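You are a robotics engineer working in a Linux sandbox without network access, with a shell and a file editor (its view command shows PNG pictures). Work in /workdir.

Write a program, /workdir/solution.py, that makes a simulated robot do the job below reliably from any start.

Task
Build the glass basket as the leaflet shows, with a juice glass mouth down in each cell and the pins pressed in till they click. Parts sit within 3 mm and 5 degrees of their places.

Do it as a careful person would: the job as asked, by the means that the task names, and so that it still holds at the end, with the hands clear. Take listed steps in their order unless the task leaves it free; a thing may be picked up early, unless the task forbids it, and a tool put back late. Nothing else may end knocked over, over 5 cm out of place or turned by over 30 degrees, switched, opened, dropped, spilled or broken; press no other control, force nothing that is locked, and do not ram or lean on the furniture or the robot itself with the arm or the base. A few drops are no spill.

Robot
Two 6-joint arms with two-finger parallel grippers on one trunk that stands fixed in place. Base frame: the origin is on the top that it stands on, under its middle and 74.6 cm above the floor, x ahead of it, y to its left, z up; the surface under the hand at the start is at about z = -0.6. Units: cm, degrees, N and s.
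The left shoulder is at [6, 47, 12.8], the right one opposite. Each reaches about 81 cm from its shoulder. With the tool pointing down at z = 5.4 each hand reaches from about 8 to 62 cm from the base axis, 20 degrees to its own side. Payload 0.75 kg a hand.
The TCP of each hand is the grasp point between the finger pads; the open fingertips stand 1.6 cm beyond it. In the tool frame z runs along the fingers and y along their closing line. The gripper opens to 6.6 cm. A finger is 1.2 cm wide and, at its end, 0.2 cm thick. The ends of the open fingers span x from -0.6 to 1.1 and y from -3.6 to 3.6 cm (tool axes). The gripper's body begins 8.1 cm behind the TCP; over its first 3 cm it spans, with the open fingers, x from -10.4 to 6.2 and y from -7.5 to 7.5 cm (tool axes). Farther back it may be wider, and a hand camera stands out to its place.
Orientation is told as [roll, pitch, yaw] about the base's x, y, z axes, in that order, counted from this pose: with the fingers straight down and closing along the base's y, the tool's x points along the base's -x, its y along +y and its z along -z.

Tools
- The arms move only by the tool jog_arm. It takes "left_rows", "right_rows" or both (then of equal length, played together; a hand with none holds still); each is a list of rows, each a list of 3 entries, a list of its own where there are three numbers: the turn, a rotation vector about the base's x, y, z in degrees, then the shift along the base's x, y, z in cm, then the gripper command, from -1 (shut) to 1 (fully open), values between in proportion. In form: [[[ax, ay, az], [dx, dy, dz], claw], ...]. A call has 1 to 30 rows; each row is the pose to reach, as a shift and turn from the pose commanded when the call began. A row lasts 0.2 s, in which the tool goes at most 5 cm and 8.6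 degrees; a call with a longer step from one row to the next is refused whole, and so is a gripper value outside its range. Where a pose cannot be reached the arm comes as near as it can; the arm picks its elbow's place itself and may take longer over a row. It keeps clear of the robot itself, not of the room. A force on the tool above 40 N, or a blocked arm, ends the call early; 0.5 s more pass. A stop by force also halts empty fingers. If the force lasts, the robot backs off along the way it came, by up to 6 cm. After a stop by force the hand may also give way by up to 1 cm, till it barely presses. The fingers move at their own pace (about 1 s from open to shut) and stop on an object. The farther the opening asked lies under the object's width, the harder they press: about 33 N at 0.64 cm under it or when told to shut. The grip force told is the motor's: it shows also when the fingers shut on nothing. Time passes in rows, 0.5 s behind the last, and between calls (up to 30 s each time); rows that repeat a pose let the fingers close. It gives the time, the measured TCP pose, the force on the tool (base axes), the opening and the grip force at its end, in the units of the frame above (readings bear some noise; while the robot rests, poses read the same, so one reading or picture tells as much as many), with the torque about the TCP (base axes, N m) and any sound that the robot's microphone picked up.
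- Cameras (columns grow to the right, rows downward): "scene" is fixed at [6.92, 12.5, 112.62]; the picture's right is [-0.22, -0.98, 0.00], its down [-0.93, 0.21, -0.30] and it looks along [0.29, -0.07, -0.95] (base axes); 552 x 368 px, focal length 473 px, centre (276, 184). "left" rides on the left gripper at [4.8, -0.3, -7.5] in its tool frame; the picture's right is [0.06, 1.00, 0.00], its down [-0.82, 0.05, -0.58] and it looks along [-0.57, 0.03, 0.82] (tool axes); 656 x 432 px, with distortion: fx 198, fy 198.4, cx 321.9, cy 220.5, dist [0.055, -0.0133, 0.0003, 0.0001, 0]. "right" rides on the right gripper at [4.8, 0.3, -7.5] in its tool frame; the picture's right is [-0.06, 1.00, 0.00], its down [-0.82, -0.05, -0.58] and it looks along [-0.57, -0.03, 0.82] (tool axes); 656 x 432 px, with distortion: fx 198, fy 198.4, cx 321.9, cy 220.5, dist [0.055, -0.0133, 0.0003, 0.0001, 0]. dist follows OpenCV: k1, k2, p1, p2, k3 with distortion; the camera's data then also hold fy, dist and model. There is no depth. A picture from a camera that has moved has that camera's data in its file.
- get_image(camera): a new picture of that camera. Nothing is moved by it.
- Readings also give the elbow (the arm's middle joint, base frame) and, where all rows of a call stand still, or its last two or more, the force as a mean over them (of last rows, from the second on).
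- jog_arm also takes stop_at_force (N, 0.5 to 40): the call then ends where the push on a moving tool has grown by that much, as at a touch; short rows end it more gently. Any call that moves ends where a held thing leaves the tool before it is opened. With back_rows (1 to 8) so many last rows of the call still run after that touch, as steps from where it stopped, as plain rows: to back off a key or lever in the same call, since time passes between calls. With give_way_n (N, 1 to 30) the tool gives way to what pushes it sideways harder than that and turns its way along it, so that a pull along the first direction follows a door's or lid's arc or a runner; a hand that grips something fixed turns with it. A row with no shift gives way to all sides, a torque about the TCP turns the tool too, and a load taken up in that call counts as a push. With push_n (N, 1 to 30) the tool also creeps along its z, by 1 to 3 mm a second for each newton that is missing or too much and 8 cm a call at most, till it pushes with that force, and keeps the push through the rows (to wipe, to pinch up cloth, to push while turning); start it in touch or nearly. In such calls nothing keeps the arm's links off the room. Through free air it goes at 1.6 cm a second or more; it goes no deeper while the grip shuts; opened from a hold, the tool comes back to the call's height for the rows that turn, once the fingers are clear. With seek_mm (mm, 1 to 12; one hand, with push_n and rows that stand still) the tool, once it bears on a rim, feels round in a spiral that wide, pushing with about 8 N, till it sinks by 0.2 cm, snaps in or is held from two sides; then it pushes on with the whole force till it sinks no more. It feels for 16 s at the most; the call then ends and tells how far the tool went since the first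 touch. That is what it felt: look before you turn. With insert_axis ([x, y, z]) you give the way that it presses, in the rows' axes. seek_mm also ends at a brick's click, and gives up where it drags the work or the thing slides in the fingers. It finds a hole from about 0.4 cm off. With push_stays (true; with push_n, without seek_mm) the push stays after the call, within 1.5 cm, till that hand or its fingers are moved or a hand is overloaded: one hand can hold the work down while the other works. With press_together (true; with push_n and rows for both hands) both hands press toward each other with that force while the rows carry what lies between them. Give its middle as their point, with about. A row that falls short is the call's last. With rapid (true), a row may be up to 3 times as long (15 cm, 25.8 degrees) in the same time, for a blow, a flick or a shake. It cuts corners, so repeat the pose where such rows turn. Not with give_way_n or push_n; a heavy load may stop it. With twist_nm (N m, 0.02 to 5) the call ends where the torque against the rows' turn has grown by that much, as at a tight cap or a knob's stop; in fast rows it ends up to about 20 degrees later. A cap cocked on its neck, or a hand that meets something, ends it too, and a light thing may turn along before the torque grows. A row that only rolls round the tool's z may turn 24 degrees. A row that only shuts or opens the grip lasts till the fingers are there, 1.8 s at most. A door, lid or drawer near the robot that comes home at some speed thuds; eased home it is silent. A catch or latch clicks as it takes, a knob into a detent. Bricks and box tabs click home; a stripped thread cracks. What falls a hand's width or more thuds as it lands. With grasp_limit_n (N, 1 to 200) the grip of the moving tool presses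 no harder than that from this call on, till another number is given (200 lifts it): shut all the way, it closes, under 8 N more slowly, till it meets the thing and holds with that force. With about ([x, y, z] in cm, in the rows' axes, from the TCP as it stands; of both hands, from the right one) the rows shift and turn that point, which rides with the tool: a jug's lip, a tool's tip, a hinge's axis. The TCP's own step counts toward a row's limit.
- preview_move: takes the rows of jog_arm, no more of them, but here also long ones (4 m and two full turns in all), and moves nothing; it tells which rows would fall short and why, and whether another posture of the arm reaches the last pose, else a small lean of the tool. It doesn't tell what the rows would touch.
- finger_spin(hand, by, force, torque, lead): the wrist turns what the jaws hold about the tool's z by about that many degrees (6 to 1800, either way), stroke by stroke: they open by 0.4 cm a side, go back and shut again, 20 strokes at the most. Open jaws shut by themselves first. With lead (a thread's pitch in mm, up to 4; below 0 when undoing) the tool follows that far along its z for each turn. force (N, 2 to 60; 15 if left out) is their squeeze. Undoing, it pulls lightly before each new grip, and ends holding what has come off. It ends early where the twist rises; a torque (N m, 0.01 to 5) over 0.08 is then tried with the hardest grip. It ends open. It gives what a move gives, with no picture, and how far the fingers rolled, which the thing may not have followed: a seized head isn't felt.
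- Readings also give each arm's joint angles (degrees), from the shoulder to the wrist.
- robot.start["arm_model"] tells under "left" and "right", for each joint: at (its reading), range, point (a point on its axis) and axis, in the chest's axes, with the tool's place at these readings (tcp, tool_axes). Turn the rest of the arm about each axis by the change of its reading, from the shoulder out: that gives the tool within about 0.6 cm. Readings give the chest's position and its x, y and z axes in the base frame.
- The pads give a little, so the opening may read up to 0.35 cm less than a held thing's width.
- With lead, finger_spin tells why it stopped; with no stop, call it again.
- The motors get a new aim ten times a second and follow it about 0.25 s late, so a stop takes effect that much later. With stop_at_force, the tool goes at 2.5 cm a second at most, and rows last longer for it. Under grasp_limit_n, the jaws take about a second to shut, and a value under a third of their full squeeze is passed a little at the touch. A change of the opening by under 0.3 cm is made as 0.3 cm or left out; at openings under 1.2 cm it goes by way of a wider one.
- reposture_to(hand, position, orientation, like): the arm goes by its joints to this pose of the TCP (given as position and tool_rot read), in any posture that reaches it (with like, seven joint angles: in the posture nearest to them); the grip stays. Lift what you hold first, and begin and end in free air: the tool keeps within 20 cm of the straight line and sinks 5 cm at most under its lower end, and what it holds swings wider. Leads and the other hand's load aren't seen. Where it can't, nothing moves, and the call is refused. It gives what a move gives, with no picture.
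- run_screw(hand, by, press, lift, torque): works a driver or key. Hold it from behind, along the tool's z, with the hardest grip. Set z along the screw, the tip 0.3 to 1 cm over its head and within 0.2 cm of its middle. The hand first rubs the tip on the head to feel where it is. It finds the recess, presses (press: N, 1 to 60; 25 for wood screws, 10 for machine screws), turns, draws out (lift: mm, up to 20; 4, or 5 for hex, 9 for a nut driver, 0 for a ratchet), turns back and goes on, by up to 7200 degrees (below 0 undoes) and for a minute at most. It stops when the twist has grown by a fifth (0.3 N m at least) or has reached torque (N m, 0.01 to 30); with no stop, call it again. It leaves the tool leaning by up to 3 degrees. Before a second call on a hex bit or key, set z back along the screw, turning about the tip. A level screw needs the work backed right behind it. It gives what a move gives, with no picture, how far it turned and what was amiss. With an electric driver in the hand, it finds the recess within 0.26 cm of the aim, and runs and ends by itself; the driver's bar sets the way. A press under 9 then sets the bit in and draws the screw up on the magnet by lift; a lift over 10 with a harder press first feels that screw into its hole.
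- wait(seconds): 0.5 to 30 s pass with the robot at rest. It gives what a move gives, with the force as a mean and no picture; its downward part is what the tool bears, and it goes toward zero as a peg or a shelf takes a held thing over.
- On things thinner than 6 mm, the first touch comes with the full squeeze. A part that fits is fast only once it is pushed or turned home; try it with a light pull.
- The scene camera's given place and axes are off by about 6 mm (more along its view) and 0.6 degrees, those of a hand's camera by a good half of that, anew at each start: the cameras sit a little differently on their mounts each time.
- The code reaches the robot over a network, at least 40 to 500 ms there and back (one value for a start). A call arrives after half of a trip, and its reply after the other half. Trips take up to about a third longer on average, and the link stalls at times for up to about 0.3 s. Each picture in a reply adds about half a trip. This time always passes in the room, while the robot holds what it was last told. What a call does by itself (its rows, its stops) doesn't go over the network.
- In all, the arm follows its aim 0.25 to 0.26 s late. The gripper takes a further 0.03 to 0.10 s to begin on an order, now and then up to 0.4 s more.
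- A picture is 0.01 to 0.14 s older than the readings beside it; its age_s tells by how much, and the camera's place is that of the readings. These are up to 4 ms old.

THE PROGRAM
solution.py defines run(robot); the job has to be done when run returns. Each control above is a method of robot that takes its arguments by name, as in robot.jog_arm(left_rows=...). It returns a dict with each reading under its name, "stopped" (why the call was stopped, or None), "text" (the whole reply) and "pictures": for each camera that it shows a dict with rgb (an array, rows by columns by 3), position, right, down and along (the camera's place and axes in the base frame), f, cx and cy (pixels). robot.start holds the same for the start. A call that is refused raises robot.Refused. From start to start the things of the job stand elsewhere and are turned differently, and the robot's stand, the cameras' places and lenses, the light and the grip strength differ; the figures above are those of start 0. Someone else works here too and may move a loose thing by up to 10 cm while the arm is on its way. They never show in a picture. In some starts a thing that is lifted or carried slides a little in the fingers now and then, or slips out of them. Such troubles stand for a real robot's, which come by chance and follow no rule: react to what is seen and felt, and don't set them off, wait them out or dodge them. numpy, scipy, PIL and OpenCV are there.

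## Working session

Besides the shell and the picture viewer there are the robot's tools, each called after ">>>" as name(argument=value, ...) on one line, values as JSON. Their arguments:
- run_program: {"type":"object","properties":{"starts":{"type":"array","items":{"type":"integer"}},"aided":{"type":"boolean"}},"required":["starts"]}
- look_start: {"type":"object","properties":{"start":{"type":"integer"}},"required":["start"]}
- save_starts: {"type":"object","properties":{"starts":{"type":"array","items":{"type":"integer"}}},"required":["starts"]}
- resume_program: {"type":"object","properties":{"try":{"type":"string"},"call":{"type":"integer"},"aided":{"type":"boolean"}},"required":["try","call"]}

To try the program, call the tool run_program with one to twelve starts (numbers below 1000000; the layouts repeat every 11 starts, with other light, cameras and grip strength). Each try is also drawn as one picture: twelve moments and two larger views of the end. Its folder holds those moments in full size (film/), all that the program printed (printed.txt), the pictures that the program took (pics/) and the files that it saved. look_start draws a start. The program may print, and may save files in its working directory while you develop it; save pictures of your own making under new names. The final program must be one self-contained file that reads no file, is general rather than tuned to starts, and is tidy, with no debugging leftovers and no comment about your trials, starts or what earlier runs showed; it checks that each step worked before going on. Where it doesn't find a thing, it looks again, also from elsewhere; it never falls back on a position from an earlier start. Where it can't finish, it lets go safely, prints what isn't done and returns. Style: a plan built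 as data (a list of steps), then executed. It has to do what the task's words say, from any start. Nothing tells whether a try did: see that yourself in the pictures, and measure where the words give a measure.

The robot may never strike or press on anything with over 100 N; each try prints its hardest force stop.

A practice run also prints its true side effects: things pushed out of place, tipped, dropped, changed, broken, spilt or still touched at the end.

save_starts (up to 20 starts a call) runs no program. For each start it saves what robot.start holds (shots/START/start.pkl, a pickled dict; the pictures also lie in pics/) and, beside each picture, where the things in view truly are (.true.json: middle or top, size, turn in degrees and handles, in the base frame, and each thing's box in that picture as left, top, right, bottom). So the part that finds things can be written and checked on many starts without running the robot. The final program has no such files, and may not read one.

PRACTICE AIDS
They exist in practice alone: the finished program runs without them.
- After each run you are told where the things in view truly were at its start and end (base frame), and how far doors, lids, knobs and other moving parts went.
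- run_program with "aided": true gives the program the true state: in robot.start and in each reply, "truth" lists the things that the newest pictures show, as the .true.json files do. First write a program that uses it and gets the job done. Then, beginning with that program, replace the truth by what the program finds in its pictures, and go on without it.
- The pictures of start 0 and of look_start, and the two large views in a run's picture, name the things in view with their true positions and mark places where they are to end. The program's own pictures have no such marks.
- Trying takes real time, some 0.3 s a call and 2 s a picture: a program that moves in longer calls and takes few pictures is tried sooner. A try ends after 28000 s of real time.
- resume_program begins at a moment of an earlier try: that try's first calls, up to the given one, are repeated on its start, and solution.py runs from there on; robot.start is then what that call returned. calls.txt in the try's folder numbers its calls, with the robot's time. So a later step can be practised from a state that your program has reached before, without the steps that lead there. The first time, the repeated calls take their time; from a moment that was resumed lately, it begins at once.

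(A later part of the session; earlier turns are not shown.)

```bash
cd /workdir && wc -l src/*.py && cat src/l_plan.py
```

```text
   94 src/a_math.py
   92 src/b_shape.py
  164 src/c_parts.py
  213 src/d_vision.py
   72 src/e_belief.py
  211 src/f_arm.py
  195 src/g_scene.py
  125 src/h_moves.py
  124 src/i_steps.py
  128 src/j_hunt.py
  303 src/k_handling.py
   64 src/l_plan.py
 1785 total


# ---------------------------------------------------------------- the plan
# A job tells how a kind of part is built into its base:
#   play   how loosely it stands where it is picked up
#   lift   how far it has to rise to come free there
#   stops  heights over its place: to hover at, to line up at, and to check at on the way down
#   drop   from how high it may be left to slide in by itself
#   rest   how closely it is to be expected at its last stop once it is let go

Job = namedtuple("Job", "kind base play lift stops drop rest")
Step = namedtuple("Step", "label action job place", defaults=(None, None))
IN_CLIPS = (0.08, 0.2, 0.03, 0.1, 2.5, 0.4)
IN_GROOVES = (0.1, 0.1, 0.4, 1.5, 1.5, 0.5)
LONG_DIVIDERS = Job(LONG_DIVIDER, BASKET, IN_CLIPS, 3.4, (8.5, 6.5, 4.7, 0), 2, IN_GROOVES)
SHORT_DIVIDERS = Job(SHORT_DIVIDER, BASKET, IN_CLIPS, 3.4, (8.5, 6.5, 4.2, 0), 2, IN_GROOVES)
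GLASSES = Job(GLASS, BASKET, STANDING, 3, (11, 6.7, 3.8, 0), 0, UPRIGHT)
FRAMES = Job(FRAME, BASKET, NUDGED, 3, (6, 1.5, 0), 0, (0.3, 0.3, 0.3, 1.5, 1.5, 1))
PINS = Job(PIN, FRAME, (0.08, 0.08, 0.08, 1.2, 1.2, 0), 4.5, (8, 6.15, 3.2), 3.2, (0.08, 0.08, 0.6, 0.8, 0.8, 0))
TAGS = Job(TAG, BASKET, (0.1, 0.25, 0.05, 0.3, 2, 1), 3, (5, 2.8, 0), 0, (0.12, 0.12, 0.3, 1.5, 2, 1))

DIVIDER_TOP = FLOOR + DIVIDER_HEIGHT
ROWS = {"rear": 1, "middle": 0, "front": -1}
COLUMNS = {"left": 1, "centre": 0, "right": -1}
POSTS = {f"{row} {column} pin": pose(POST * (a, b, 0) + PIN_HEAD * EZ)
         for column, b in reversed(COLUMNS.items()) for row, a in ROWS.items() if a * b}
PLAN = [
    Step("find the parts", survey),
    *[Step(f"set in the {row} long divider", build_in, LONG_DIVIDERS, flat(a * GROOVE[0], 0, DIVIDER_TOP))
      for row, a in ROWS.items() if a],
    *[Step(f"set in the {column} short divider", build_in, SHORT_DIVIDERS, flat(0, b * GROOVE[1], DIVIDER_TOP, 90))
      for column, b in COLUMNS.items() if b],
    *[Step(f"stand a glass mouth down in the {row} {column} cell", build_in, GLASSES,
           pose(2 * GROOVE * (a, b, 0) + (FLOOR + GLASS_HEIGHT) * EZ))
      for column, b in COLUMNS.items() for row, a in ROWS.items()],
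    Step("put on the frame", build_in, FRAMES, pose(FRAME_HEIGHT * EZ)),
    *[Step(f"set in the {name}", build_in, PINS, place) for name, place in POSTS.items()],
    *[Step(f"press home the {name}", press_home, PINS, place) for name, place in POSTS.items()],
    Step("slide the tag into its pocket", build_in, TAGS, pose(POCKET + TAG_HEIGHT * EZ)),
    Step("take the hands clear", clear_hands),
]
ATTEMPTS = 5


def run(robot):
    scene, attempts, troubled = Scene(robot), Counter(), False
    while open_steps := [step for step in PLAN if step.label not in scene.done]:
        step = open_steps[0]
        attempts[step.label] += 1
        if attempts[step.label] > ATTEMPTS:
            with suppress(Trouble):
                clear_hands(scene)
            print("Not done:", "; ".join(step.label for step in open_steps if step.job))
            return
        try:
            if troubled:
                recover(scene, step)
            step.action(scene, step)
            scene.done.add(step.label)
            troubled = False
        except Trouble as trouble:
            print(f"Trouble with '{step.label}': {trouble}")
            troubled = True
    print("The basket is built.")
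```

```bash
cd /workdir && cat src/k_handling.py
```

```text
# ---------------------------------------------------------------- handling

MEETINGS = list(product(((42, 3, 26), (34, -3, 23)), (0, 40, -40), (0, 45)))  # place, swing and rise of an offered part
NUDGES = [0.11 * math.sqrt(k) * rot(137.5 * k * EZ) @ EX for k in range(12)]  # a widening spiral
HARDEST_PRESS = 33


def reach_for(scene, way, play):
    """Close in on a part, look again from near by, and shut the fingers on it."""
    hand, part, grip = way.hand, way.part, way.grip
    held = way.tool @ inv(skewed(grip)) @ grip.tool
    across = (part.pose @ held)[:3, 1]
    up = part.pose[:3, 2] if part.base in scene.hands else unit(EZ - across[2] * across)
    depth = min(3.4, ((apply(part.pose, part.kind.shape.points) - (part.pose @ held @ FINGERTIPS)[:3, 3]) @ up).max())
    hand.misses.append(part.pose @ way.tool)
    travel(scene, hand, raised(part.pose @ way.tool, depth + 2.5, up))
    if part.base in scene.things:
        refresh(scene, part.base, hand)
    part.loosen(play, part.foot)
    expected = part.pose
    if part.kind is GLASS and part.base is scene.table and abs(expected[2, 2]) > 0.99:
        seen = check_glass(scene, hand, part) and lean(inv(expected) @ part.pose) < 90
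    else:
        seen = scene.sight(hand, part, SURE if part.kind is FRAME else FAIR)
        part.lost = None if seen or part.base in scene.hands else expected[:3, 3]
    if not seen:
        hand.misses.pop()
        raise Trouble(f"the {part.kind.name} is not where it was")
    goal, hand.way_out = part.pose @ way.tool, up
    if part.base in scene.things:  # the fingers will right it in its seat
        goal = pose(goal[:3, 3], expected @ way.tool)
    if grip.width + grip.spare < FULL_GAP:
        hand.grip(grip.width + grip.spare)
    hand.trim(raised(goal, depth + 0.8, up), 0.2)
    if part.base is scene.table and 45 < lean(part.pose) < 135:
        hand.touch_down(goal, up)
    else:
        hand.slide(goal)
        hand.trim(goal)
    hand.grip(0)
    if not max(0.15, grip.width - 0.55) < hand.gap < min(1.5 * grip.width, grip.width + 0.35):
        raise Trouble(f"the fingers missed the {part.kind.name}")
    if part.base not in scene.hands:
        part.home = part.base, part.local
    hand.misses.clear()
    scene.done.discard(part.built_by)
    off = gap_to(inv(hand.pose) @ goal, np.eye(4)) * (1, 0, 1, 0, 1, 0)
    part.settle(hand, moved(np.eye(4), off) @ inv(held), np.zeros(6))
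    hand.load, part.built_by, part.makeshift = part, None, grip.makeshift


def let_go(hand, up=EZ):
    """Open a little, draw back till the fingers are clear, and only then open wide."""
    hand.load, hand.way_out = None, up
    hand.grip(hand.gap + 0.9)
    hand.slide(raised(hand.pose, 4.6, up))
    hand.way_out = None
    hand.grip(FULL_GAP)


def check_load(scene, hand, *watchers):
    """Find how the part sits in the fingers by now."""
    part = hand.load
    if hand.gap < 0.15:
        raise Trouble(f"the {part.kind.name} has slipped out")
    for spread in np.outer((1, 3), CLAMPED if part.kind.name in PLATES else SLIPPED):
        part.loosen(spread, hand.pose @ pose(1.1 * EZ))
        if inspect(scene, part, hand, *watchers):
            break


def fetch(scene, step):
    """Pick up the part that is easiest to bring to a place. One that sits there badly goes first."""
    job, base = step.job, scene.the(step.job.base)
    for part in scene.loose(job.kind):
        if part.lost is not None:
            hunt(scene, part)
    misplaced = [part for part in scene.loose(job.kind) if part.base is base]
    if job.kind is GLASS and not misplaced:
        find_glasses(scene)
    parts = misplaced or (scene.all(PIN) if job.kind is PIN else scene.loose(job.kind))
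    if not parts:
        raise Trouble(f"no {job.kind.name} is to be seen")
    way = choose(scene, parts, job.kind.grips, raised(base.pose @ step.place, job.drop), job.stops[0] - job.drop)
    lift = job.stops[1] + 0.6 if way.part.base is base else job.lift
    stand_by(scene, scene.other(way.hand))
    reach_for(scene, way, job.play)
    way.hand.rise(lift)
    return way.hand


def hand_over(scene, giver, step):
    """Offer a part, top first, to the other hand, which takes it as it has to be held."""
    taker, part, job = scene.other(giver), giver.load, step.job
    side, around = 1 if taker is scene.left else -1, scene.surroundings(None, part)
    grips = placings(scene, taker, part, [grip for grip in part.kind.grips if not grip.skew],
                     raised(scene.the(job.base).pose @ step.place, job.drop), job.stops[0] - job.drop)
    offers = []
    for rank, (place, swing, rise) in enumerate(MEETINGS):
        frame = pose(np.multiply(place, (1, side, 1)), rot(swing * EZ) @ rot(side * (rise - 90) * EX))
        tools = [frame @ flat(0, 0, 0, spin) @ inv(part.local) for spin in ROUND]
        offers += [(giver.arm.strain(tool) + (giver.arm.inverse(tool)[5] / 200) ** 2 + 0.5 * bool(rank), tool) for tool in tools]
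    best, offer = Way(IMPOSSIBLE), None
    for cost, tool in sorted(offers, key=lambda entry: entry[0])[:80]:
        if cost + min(grip.cost for grip in grips) + 1 < best.cost and room(giver, tool, giver.gap, around, True) > 1:
            way = picking(taker, part, grips, tool @ part.local, giver.solid(tool, giver.gap + 1).add(around))
            if cost + way.cost < best.cost:
                best, offer = way._replace(cost=cost + way.cost), tool
    if offer is None:
        raise Trouble(f"the {part.kind.name} cannot be handed over")
    travel(scene, giver, offer)
    check_load(scene, giver)
    reach_for(scene, best, OFFERED)
    let_go(giver, -giver.pose[:3, 2])
    stand_by(scene, giver)
    return taker


def set_in(scene, hand, job, place):
    """Lower the held part into its place by stages, watched by both hands; start over where it catches."""
    part, base, other = hand.load, scene.the(job.base), scene.other(hand)
    hover, entry, *stages = job.stops
    around = scene.surroundings(None, part)
    tool = best_turn(hand, part.kind, raised(base.pose @ place, job.drop), inv(part.local), hand.gap + 0.7,
                     hover - job.drop, around)[1]
    if tool is None:
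        raise Trouble(f"the hand cannot reach the place of the {part.kind.name}")
    place = inv(base.pose) @ raised(tool, -job.drop) @ part.local
    while stages[-1] < job.drop and room(hand, raised(tool, stages[-1] - job.drop), hand.gap + 0.7, around) < 0.45:
        stages[-1] += 0.5

    def goal(height):
        return base.pose @ pose(aside + nudge + height * EZ) @ place @ inv(part.local)

    def watch(base_shows=part.kind is not FRAME):
        if base_shows:
            refresh(scene, base, hand, other)
        check_load(scene, hand, other)

    def lower(top, bottom):
        for height in np.linspace(top, bottom - 0.25, 2 + int((top - bottom) / 0.9))[1:]:
            hand.slide(goal(height), 0.45, free=False)
            if gap_to(hand.pose, goal(height))[2] > 0.8:
                break
        watch()
        return riding(part, raised(base.pose @ place, bottom)) < min(1.2, 0.4 * (top - bottom))

    aside, nudge = np.zeros((2, 3))
    travel(scene, hand, goal(hover))
    for nudge in NUDGES:
        watch(True)
        hand.way_out = EZ
        hand.trim(goal(hover), 1, inv(hand.pose) @ part.foot)
        hand.trim(goal(entry + 0.6), 0.3, inv(hand.pose) @ part.foot)
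        watch()
        hand.trim(goal(entry), 0.1, inv(hand.pose) @ part.foot)
        if all(lower(*heights) for heights in pairwise([entry] + stages)):
            break
        leaning = (inv(base.pose) @ part.pose)[:3, 2] * (1, 1, 0)
        aside = aside + 0.15 * unit(leaning) * (norm(leaning) > 0.06)  # it leans away from where it caught
        hand.slide(raised(hand.pose, goal(hover)[2, 3] - hand.pose[2, 3]), 0.5)
        hand.way_out = None
    else:
        raise Trouble(f"the {part.kind.name} does not go into its place")
    part.settle(base, raised(place, job.stops[-1]), job.rest)
    let_go(hand)
    if part.kind is not FRAME:
        refresh(scene, base, hand, other)
    confirm(scene, part, hand)


def riding(part, frame):
    """By how much a part's highest-riding point is above where that pose would have it."""
    return (apply(part.pose, part.kind.shape.points) - apply(frame, part.kind.shape.points))[:, 2].max()


def offset(part, place):
    """How far a part's middle is from where its place would have it."""
    middle = -part.kind.height / 2 * EZ
    return apply(part.local, middle) - apply(place, middle)


def centre(scene, glass, place):
    """Take hold of a glass that stands to one side of its cell and set it down in the middle."""
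    basket = glass.base
    way = choose(scene, [glass], GLASS.grips, basket.pose @ place, 0)
    hand = way.hand
    stand_by(scene, scene.other(hand))
    reach_for(scene, way, NUDGED)
    goal = pose(((basket.pose @ place)[:3, 3] - glass.foot[:3, 3]) * (1, 1, 0)) @ hand.pose
    hand.trim(raised(goal, 0.5), 0.1, inv(hand.pose) @ glass.foot)
    hand.slide(raised(goal, -0.1), 0.3, free=False)
    glass.settle(basket, place, UPRIGHT)
    let_go(hand)
    refresh(scene, basket, hand, scene.other(hand))
    confirm(scene, glass, hand)


def build_in(scene, step):
    job = step.job
    hand = next((hand for hand in scene.hands if hand.load), None) or fetch(scene, step)
    part = hand.load
    if part.makeshift:
        hand = hand_over(scene, hand, step)
    set_in(scene, hand, job, step.place)
    for _ in range(2):
        if part.kind is GLASS and norm(offset(part, step.place)[:2]) > 0.25:
            centre(scene, part, step.place)
    place, slack = raised(step.place, job.stops[-1]), 0.45 + 0.2 * job.stops[-1]
    off = offset(part, place)
    if norm(off[:2]) > 0.8 or off[2] > slack or riding(part, part.base.pose @ place) > 2 * slack or lean(part.local) > 12:
        raise Trouble(f"the {part.kind.name} does not sit right")
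    part.built_by = step.label
    if part.kind is FRAME:  # from now on the basket is followed by its frame, which hides its rim
        basket, ahead = part.base, part.pose[:3, 0] * part.local[0, 0]
        part.put(scene.table, flat(*part.pose[:2, 3], basket.pose[2, 3] + FRAME_HEIGHT, bearing(ahead)), NUDGED)
        part.loosen((0, 0, 0.08, 0.2, 0.2, 0))
        basket.settle(part, inv(step.place), np.zeros(6))


def press_home(scene, step):
    """Press a pin down with the shut fingers till it clicks."""
    base = scene.the(step.job.base)
    pin = min(scene.all(PIN), key=lambda pin: norm((pin.pose - base.pose @ step.place)[:3, 3]))
    way = choose(scene, [pin], PRESS_GRIPS, base.pose @ step.place, 3)
    hand, other = way.hand, scene.other(way.hand)
    stand_by(scene, other)
    travel(scene, hand, raised(pin.pose @ way.tool, 4))
    refresh(scene, base, hand, other)
    pin.loosen(step.job.rest)
    inspect(scene, pin, hand, other)
    goal, hand.way_out = pin.pose @ way.tool, EZ
    hand.grip(0)
    hand.trim(raised(goal, 0.8))
    depth, hand.clicked = 0, False
    while not hand.clicked and norm(hand.force) < HARDEST_PRESS and depth < 8 and goal[2, 3] - hand.pose[2, 3] < 4.5:
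        hand.slide(raised(goal, -depth), 0.25, free=False)
        depth += 0.5 if norm(hand.force) < 22 else 0.25
    felt = gap_to(hand.pose, base.pose @ step.place @ way.tool)[2]
    hand.slide(raised(hand.pose, 5))
    hand.way_out = None
    hand.grip(FULL_GAP)
    refresh(scene, base, hand, other)
    pin.settle(base, step.place, step.job.rest)
    confirm(scene, pin, hand)
    seen = offset(pin, step.place)[2]
    if seen > 1.5 or not hand.clicked and (felt + seen) / 2 > 0.75:
        raise Trouble("the pin has not clicked home")


def back_off(scene):
    """After a trouble: get the fingers clear, and find out whether they still hold their parts."""
    for hand in scene.hands:
        if hand.load:
            hand.grip(0)
            if hand.gap < 0.15:
                hand.load.lost = apply(hand.load.pose, hand.load.kind.shape.points.mean(0))
                hand.load.settle(*hand.load.home, NUDGED)
                hand.load = None
        if hand.way_out is not None and hand.load:
            hand.slide(raised(hand.pose, 6))
            hand.way_out = None
        elif hand.way_out is not None:
            let_go(hand, hand.way_out)


def recover(scene, step):
    """Back off, and find again the big things that a step needs."""
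    back_off(scene)
    free = [hand for hand in scene.hands if not hand.load]
    for hand in free:
        stand_by(scene, hand)
    if step.job:
        needed = [scene.the(BASKET).root] + [part.root for part in scene.loose(step.job.kind)[:len(free) - 1]]
        for thing in needed:
            if thing.kind.name in LANDMARKS and thing.lost is None:
                hand = free[0 if thing.pose[1, 3] > 10 else -1]
                if len(free) == 2 or not scene.seek(hand, thing, FAIR):
                    find(scene, hand, thing, vital=thing.kind is not RACK)
                stand_by(scene, hand)


def put_back(scene, hand):
    """Set a held part down where it was picked up."""
    part = hand.load
    base, local = part.home
    tool = best_turn(hand, part.kind, base.pose @ local, inv(part.local), hand.gap + 0.7, 5, scene.surroundings(None, part))[1]
    if tool is not None:
        travel(scene, hand, raised(tool, 7))
        hand.trim(raised(tool, 4))
        hand.slide(tool, 0.45, free=False)
        part.settle(base, local, NUDGED)
        let_go(hand)


def clear_hands(scene, _step=None):
    back_off(scene)
    for hand in scene.hands:
        if hand.load:
            put_back(scene, hand)
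        stand_by(scene, hand)
```

```bash
cd /workdir && cat src/a_math.py src/b_shape.py src/c_parts.py
```

```text
import math
from collections import Counter, namedtuple
from contextlib import suppress
from copy import copy
from functools import cache
from itertools import product

import cv2
import numpy as np
from scipy.linalg import block_diag
from scipy.spatial.transform import Rotation


# ---------------------------------------------------------------- geometry

EX, EY, EZ = np.eye(3)
FINGERS_DOWN = np.diag([-1.0, 1.0, -1.0])


def rot(vector):
    return cv2.Rodrigues(np.radians(vector))[0]


def rotvec(matrix):
    return np.degrees(Rotation.from_matrix(matrix[:3, :3]).as_rotvec())


def pose(place=(0, 0, 0), axes=np.eye(3)):
    result = np.eye(4)
    result[:3, :3], result[:3, 3] = axes[:3, :3], place
    return result


def flat(x, y, z, yaw=0.0):
    return pose((x, y, z), rot(yaw * EZ))


def inv(frame):
    return pose(-frame[:3, 3] @ frame[:3, :3], frame[:3, :3].T)


def apply(frame, points):
    return np.asarray(points, float) @ frame[:3, :3].T + frame[:3, 3]


def norm(vectors):
    return np.linalg.norm(vectors, axis=-1)


def unit(vectors):
    vectors = np.asarray(vectors, float)
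    return vectors / np.maximum(norm(vectors), 1e-9)[..., None]


def bearing(vector):
    return math.degrees(math.atan2(vector[1], vector[0]))


def wrap(angle, period=360.0):
    return (angle + period / 2) % period - period / 2


def lean(frame):
    """The angle between a frame's z and the z that it is given in."""
    return math.degrees(math.acos(np.clip(frame[2, 2], -1, 1)))


def gap_to(goal, frame):
    """The shift and the turn (six numbers) that take frame to goal."""
    return np.r_[goal[:3, 3] - frame[:3, 3], rotvec(goal[:3, :3] @ frame[:3, :3].T)]


def moved(frame, step, about=None):
    """The frame after a shift and a turn about its origin or another point."""
    about = frame[:3, 3] if about is None else about
    turn = rot(step[3:])
    return pose(about + step[:3] - turn @ about, turn) @ frame


def raised(frame, height, up=EZ):
    return pose(height * up) @ frame


def aim(heading, tilt, roll=0.0):
    """Tool axes with the fingers tilted from straight down toward a heading."""
    return rot(heading * EZ) @ rot(-tilt * EY) @ rot(roll * EZ) @ FINGERS_DOWN


def tool_axes(roll_pitch_yaw):
    return Rotation.from_euler("xyz", roll_pitch_yaw, degrees=True).as_matrix() @ FINGERS_DOWN


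def pairwise(items):
    return zip(items, items[1:])


# ---------------------------------------------------------------- shapes

CORNERS = ((1, 1), (-1, 1), (-1, -1), (1, -1))


def spokes(count):
    angles = np.arange(count) * 2 * math.pi / count
    return np.c_[np.cos(angles), np.sin(angles), np.zeros(count)]


class Shape:
    """A solid, as points on its edges (with both faces' normals), blocks that fill it, and knots along their edges."""

    def __init__(self, colour="grey"):
        self.colour = colour
        self.points, self.face_a, self.face_b, self.knots = np.zeros((4, 0, 3))
        self.kinds, self.colours = np.zeros((2, 0), "U8")
        self.blocks = np.zeros((0, 4, 4))

    def add(self, other, frame=np.eye(4), edges=True):
        """Take in another shape, or only its bulk."""
        self.blocks = np.vstack([self.blocks, other.blocks @ inv(frame)])
        self.knots = np.vstack([self.knots, apply(frame, other.knots)])
        if edges:
            self._append(apply(frame, other.points), other.face_a @ frame[:3, :3].T,
                         other.face_b @ frame[:3, :3].T, other.kinds, other.colours)
        return self

    def _append(self, points, face_a, face_b, kinds, colours):
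        self.points = np.vstack([self.points, points])
        self.face_a = np.vstack([self.face_a, face_a])
        self.face_b = np.vstack([self.face_b, face_b])
        self.kinds = np.concatenate([self.kinds, kinds])
        self.colours = np.concatenate([self.colours, colours])

    def edge(self, start, end, face_a, face_b, kind="edge", spacing=0.5):
        count = max(1, round(norm(np.subtract(end, start)) / spacing))
        share = (np.arange(count)[:, None] + 0.5) / count
        self._append(start + share * np.subtract(end, start), [unit(face_a)] * count,
                     [unit(face_b)] * count, [kind] * count, [self.colour] * count)

    def outline(self, corners, normal, kind="edge", spacing=0.5, hole=False):
        """The edges round a flat face, or round a hole in it."""
        corners = np.array(corners, float)
        following = np.roll(corners, -1, axis=0)
        sense = np.sign(np.cross(corners, following).sum(0) @ normal) * (-1 if hole else 1)
        for start, end in zip(corners, following):
            self.edge(start, end, normal, sense * np.cross(end - start, normal), kind, spacing)

    def panel(self, middle, half_u, half_v, normal, kind="edge", spacing=0.5, hole=False):
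        self.outline([middle + a * half_u + b * half_v for a, b in CORNERS], normal, kind, spacing, hole)

    def circle(self, middle, radius, normal, kind="edge", count=16, hole=False):
        for out in spokes(count):
            point = middle + radius * out
            self.edge(point, point, normal, -out if hole else out, kind)

    def mantle(self, foot, foot_radius, height, top_radius, count=24, spacing=0.5):
        """A round upright face: only its lines on the silhouette ever show."""
        slope = (foot_radius - top_radius) / height * EZ
        half = rot(180 / count * EZ)
        for out in spokes(count):
            self.edge(foot + foot_radius * out, foot + top_radius * out + height * EZ,
                      half @ out + slope, half.T @ out + slope, "mantle", spacing)

    def block(self, corner, opposite):
        """Stored as the map onto the cube from -1 to 1, a little undersize."""
        middle, half = np.add(corner, opposite) / 2, np.abs(np.subtract(corner, opposite)) / 2 - 0.02
        self.blocks = np.vstack([self.blocks, [pose(-middle / half, np.diag(1 / half))]])
        lines = [np.roll(np.linspace((-1, a, b), (1, a, b), 2 + int(half[axis] / 0.6)), axis, 1)
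                 for axis in range(3) for a, b in CORNERS]
        self.knots = np.vstack([self.knots, middle + half * np.unique(np.vstack(lines), axis=0)])
        return self

    def round_block(self, foot, radius, height):
        for half in np.array([[0.92, 0.38, 0], [0.7, 0.7, 0], [0.38, 0.92, 0]]) * radius:
            self.block(foot - half, foot + half + height * EZ)

    def box(self, corner, opposite, spacing=0.5):
        """A block with the edges of its top and its upright edges."""
        middle, half = np.add(corner, opposite) / 2, np.abs(np.subtract(corner, opposite)) / 2
        self.block(corner, opposite)
        self.panel(middle + half * EZ, half * EX, half * EY, EZ, spacing=spacing)
        for a, b in CORNERS:
            self.edge(middle + half * (a, b, -1), middle + half * (a, b, 1), a * EX, b * EY, spacing=spacing)

    def plate(self, outline, thickness, kind="edge", spacing=0.5, hole=False):
        """Both faces of a plate that stands across x, from its (y, z) outline."""
        for side in (1, -1):
            self.outline([(side * thickness / 2, y, z) for y, z in outline], side * EX, kind, spacing, hole)


# ---------------------------------------------------------------- parts
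# A part's origin is the middle of its top as it stands in the finished basket,
# with x pointing away from the tag's pocket. The rack's origin is on the table.

INNER = np.array([9.8, 11.3, 0.0])
POST = np.array([10.6, 12.1, 0.0])
GROOVE = np.array([3.33, 3.83, 0.0])
SIDES = ((EX, EY), (-EX, EY), (EY, EX), (-EY, EX))
WALL, FLOOR, BASKET_HEIGHT, FRAME_HEIGHT, TAB_LENGTH = 0.5, -6.4, 7.0, 4.1, 0.85
DIVIDER_HEIGHT, DIVIDER_THICKNESS = 5.6, 0.4
GLASS_HEIGHT, GLASS_BASE, GLASS_MOUTH, TRAY_FLOOR = 9.0, 2.3, 2.7, 0.6
PIN_HEIGHT, PIN_HEAD, HEAD_RADIUS, SHAFT_RADIUS = 7.1, 1.4, 0.99, 0.31
TAG_HEIGHT, TAG_HALF, TAG_THICKNESS, TAG_WORD = 5.4, 2.18, 0.6, 1.55
POCKET = np.array([-11.9, 0.0, -5.1])
RACK_FLOOR, RACK_PITCH, PIN_PITCH, PIN_PROUD = 0.8, 3.0, 5.0, 3.7
PIN_BLOCK = np.array([4.47, -17.5, 3.97])
TAG_STAND = np.array([3.49, -26.18, RACK_FLOOR])


def walls_shape(colour, height, slot_rows=()):
    shape = Shape(colour)
    shape.panel(0 * EZ, INNER * EX, INNER * EY, EZ, "rim", 0.4, hole=True)
    for out, along in SIDES:
        inside, outside, half = out * INNER, out * (INNER + WALL), along * INNER
        shape.edge(outside - 0.97 * half, outside + 0.97 * half, EZ, out, "rim", 0.4)
        shape.block(inside - half - height * EZ, outside + half)
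        for share in np.arange(10) - 4.5:
            for top, bottom in slot_rows:
                middle = share * along * (0.1733 * INNER + 0.116) + (top + bottom) / 2 * EZ
                for face, normal in ((outside, out), (inside, -out)):
                    shape.panel(face + middle, 0.25 * along, (top - bottom) / 2 * EZ, normal, "slot", 0.8, hole=True)
    for a, b in CORNERS:
        top = POST * (a, b, 0)
        shape.circle(top, 1.1, EZ, "post", 24)
        shape.circle(top, 0.36, EZ, "post", 12, hole=True)
        shape.round_block(top - height * EZ, 1.1, height)
    return shape


def basket_shape():
    shape = walls_shape("grey", BASKET_HEIGHT, ((-1.14, -2.68), (-3.33, -5.42)))
    for x in (np.arange(14) - 6.5) * 1.3:
        for y in (np.arange(16) - 7.5) * 1.3:
            shape.panel(np.array([x, y, FLOOR]), 0.425 * EX, 0.425 * EY, EZ, "grid", 1, hole=True)
    for out, along in SIDES:
        for middle in (out * INNER + along * GROOVE, out * INNER - along * GROOVE):
            shape.block(middle - 0.6 * along + FLOOR * EZ, middle + 0.6 * along - 0.55 * out - 0.5 * EZ)
    shape.block((-12.4, -2.55, -5.45), (-10.3, 2.55, -2.8))
    return shape


def frame_shape():
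    shape = walls_shape("green", FRAME_HEIGHT)
    foot = -FRAME_HEIGHT * EZ
    shape.panel(foot, INNER * EX, INNER * EY, -EZ, "rim", 0.4, hole=True)
    for out, along in SIDES:
        outside, half = out * (INNER + WALL), 0.97 * along * INNER
        shape.edge(foot + outside - half, foot + outside + half, -EZ, out, "rim", 0.4)
        for middle in (outside + 6.6 * along, outside - 6.6 * along):
            tip = middle + 0.47 * out + foot - TAB_LENGTH * EZ
            shape.block(middle - 0.9 * along - 3.06 * EZ, tip + 0.9 * along)
            shape.edge(tip - 0.9 * along, tip + 0.9 * along, -EZ, out, "rim")
    for a, b in CORNERS:
        shape.circle(foot + POST * (a, b, 0), 1.1, -EZ, "post", 24)
        shape.mantle(foot + POST * (a, b, 0), 1.1, FRAME_HEIGHT, 1.1)
    return shape


def slab_shape(colour, half, height, thickness, chamfer, notches=()):
    """An upright plate with chamfered corners, and notches in its top edge."""
    shape = Shape(colour)
    end = [(half - chamfer, -height), (half, chamfer - height), (half, -chamfer), (half - chamfer, 0)]
    shape.plate(end + list(notches) + [(-y, z) for y, z in end[::-1]], thickness, spacing=0.35)
    shape.block((-thickness / 2, -half, chamfer - height), (thickness / 2, half, -chamfer))
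    shape.block((-thickness / 2, chamfer - half, -height), (thickness / 2, half - chamfer, 0))
    return shape


def divider_shape(colour, half, slot):
    middle = -DIVIDER_HEIGHT / 2
    notch = ((0.68, 0), (0.28, -0.68), (0.28, middle), (-0.28, middle), (-0.28, -0.68), (-0.68, 0))
    shape = slab_shape(colour, half, DIVIDER_HEIGHT, DIVIDER_THICKNESS, 0.48,
                       [(at + y, z) for at in (slot, -slot) for y, z in notch])
    for cell in np.array([-1, 0, 1]) * (2 * half + 0.2) / 3:
        for y in (cell - 1.4, cell, cell + 1.4):
            shape.plate([(y + 0.3 * a, middle + 1.4 * b) for a, b in CORNERS], DIVIDER_THICKNESS, "slot", 0.9, hole=True)
    return shape


def glass_shape():
    shape = Shape("glass")
    mouth = -GLASS_HEIGHT * EZ
    shape.circle(0 * EZ, GLASS_BASE, EZ, "base", 36)
    shape.circle(mouth, GLASS_MOUTH, -EZ, "mouth", 36)
    shape.mantle(mouth, GLASS_MOUTH, GLASS_HEIGHT, GLASS_BASE, 36)
    shape.round_block(mouth, GLASS_BASE, GLASS_HEIGHT)
    shape.round_block(mouth, (GLASS_BASE + GLASS_MOUTH) / 2, 0.45 * GLASS_HEIGHT)
    return shape


def pin_shape():
    shape = Shape("red")
    tip = (0.25 - PIN_HEIGHT) * EZ
    shape.circle(0 * EZ, HEAD_RADIUS - 0.13, EZ)
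    shape.circle(-PIN_HEAD * EZ, HEAD_RADIUS, -EZ)
    shape.circle(tip, SHAFT_RADIUS, -EZ, count=20)
    shape.mantle(-PIN_HEAD * EZ, HEAD_RADIUS, PIN_HEAD - 0.15, HEAD_RADIUS, spacing=0.3)
    shape.mantle(tip, SHAFT_RADIUS, -PIN_HEAD - tip[2], SHAFT_RADIUS, spacing=0.3)
    shape.round_block(-PIN_HEAD * EZ, HEAD_RADIUS - 0.05, PIN_HEAD - 0.1)
    return shape.block((-0.2, -0.2, -PIN_HEIGHT), (0.2, 0.2, -PIN_HEAD))


def rack_shape():
    shape = Shape("white")
    shape.panel(np.array([4.4, -8.98, RACK_FLOOR]), 6.0 * EX, 20.92 * EY, EZ, "plate", 1)
    for x in np.arange(4) * RACK_PITCH:
        for a, b in CORNERS:
            shape.block((x + 0.3 * a, 5.22 * b, RACK_FLOOR), (x + 0.76 * a, 6.78 * b, 3.56))
    shape.colour = "grey"
    shape.box(PIN_BLOCK + (4, 4, 0), PIN_BLOCK - (4, 4, PIN_BLOCK[2] - RACK_FLOOR))
    shape.block(TAG_STAND - (0.7, 1.5, 0), TAG_STAND + (0.7, 1.5, 1.5))
    return shape


def fingertips_shape(gap):
    shape = Shape("dark")
    for side in (1, -1):
        near, far = np.array([[0.86, side * gap / 2, 1.6], [-0.09, side * gap / 2, 1.6]])
        back, slope = near + 0.22 * side * EY, np.array([0.226, 0.36 * side, -1])
        shape.edge(near, far, -side * EY, EZ, spacing=0.12)
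        shape.edge(far, far - (0.672, 0, 4), -side * EY, (-1, 0, 0.168), spacing=0.15)
        shape.edge(back + 0.3 * slope, back + 3 * slope, (1, 0, 0.226), (0, side, 0.36), spacing=0.12)
    return shape


def leaflet_shape():
    sheet, half = Shape("paper"), 21.2
    sheet.edge(-half * EY, half * EY, -EX, 9 * EX - EZ, "foot", 0.4)
    for side in (EY, -EY):
        sheet.edge(half * side, half * side + 10 * EZ, -EX, 9 * EX + side, "side", 0.25)
    sheet.block((0, -half, 0), (1.5, half, 32))
    return Shape().add(sheet, pose(0.2 * EZ, rot(25 * EY)))


@cache
def gripper_shape(gap):
    shape = Shape()
    for side in (1, -1):
        for start, end in pairwise((0, 0.7, 1.4, 2.2, 3.0, 4.0, 5.4)):
            back = (start + end) / 2
            shape.block((-0.09 - 0.168 * back, side * gap / 2, 1.6 - end),
                        (0.86 + 0.226 * back, side * (gap / 2 + 0.22 + 0.36 * back), 1.6 - start))
        shape.block((-2.4, side * gap / 2, -8), (3.3, side * (gap / 2 + 3), -4.5))
    for corner, opposite in (((-2.8, -7.7, -10.7), (3.3, 7.7, -7.8)), ((3, -1.7, -10), (6.4, 1.7, -7.2)),
                             ((-11.5, -2.5, -14.5), (-3, 2.5, -9.5)), ((-3.3, -3.3, -22.5), (3.3, 3.3, -10.5))):
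        shape.block(corner, opposite)
    return shape


FOREARM_SHAPE = Shape().block((-2.5, -3, -28), (2.5, 3, 2.5))
BENCH_SHAPE = (Shape().block((-10, -70, -5), (85, 70, -0.1))  # the table top, and the robot's trunk on it
               .block((-5.5, -5.5, 0), (5.5, 5.5, 6)).block((-8, -3.5, 6), (3.5, 3.5, 13)).block((-20, -3.5, 13), (1, 3.5, 50)))
```

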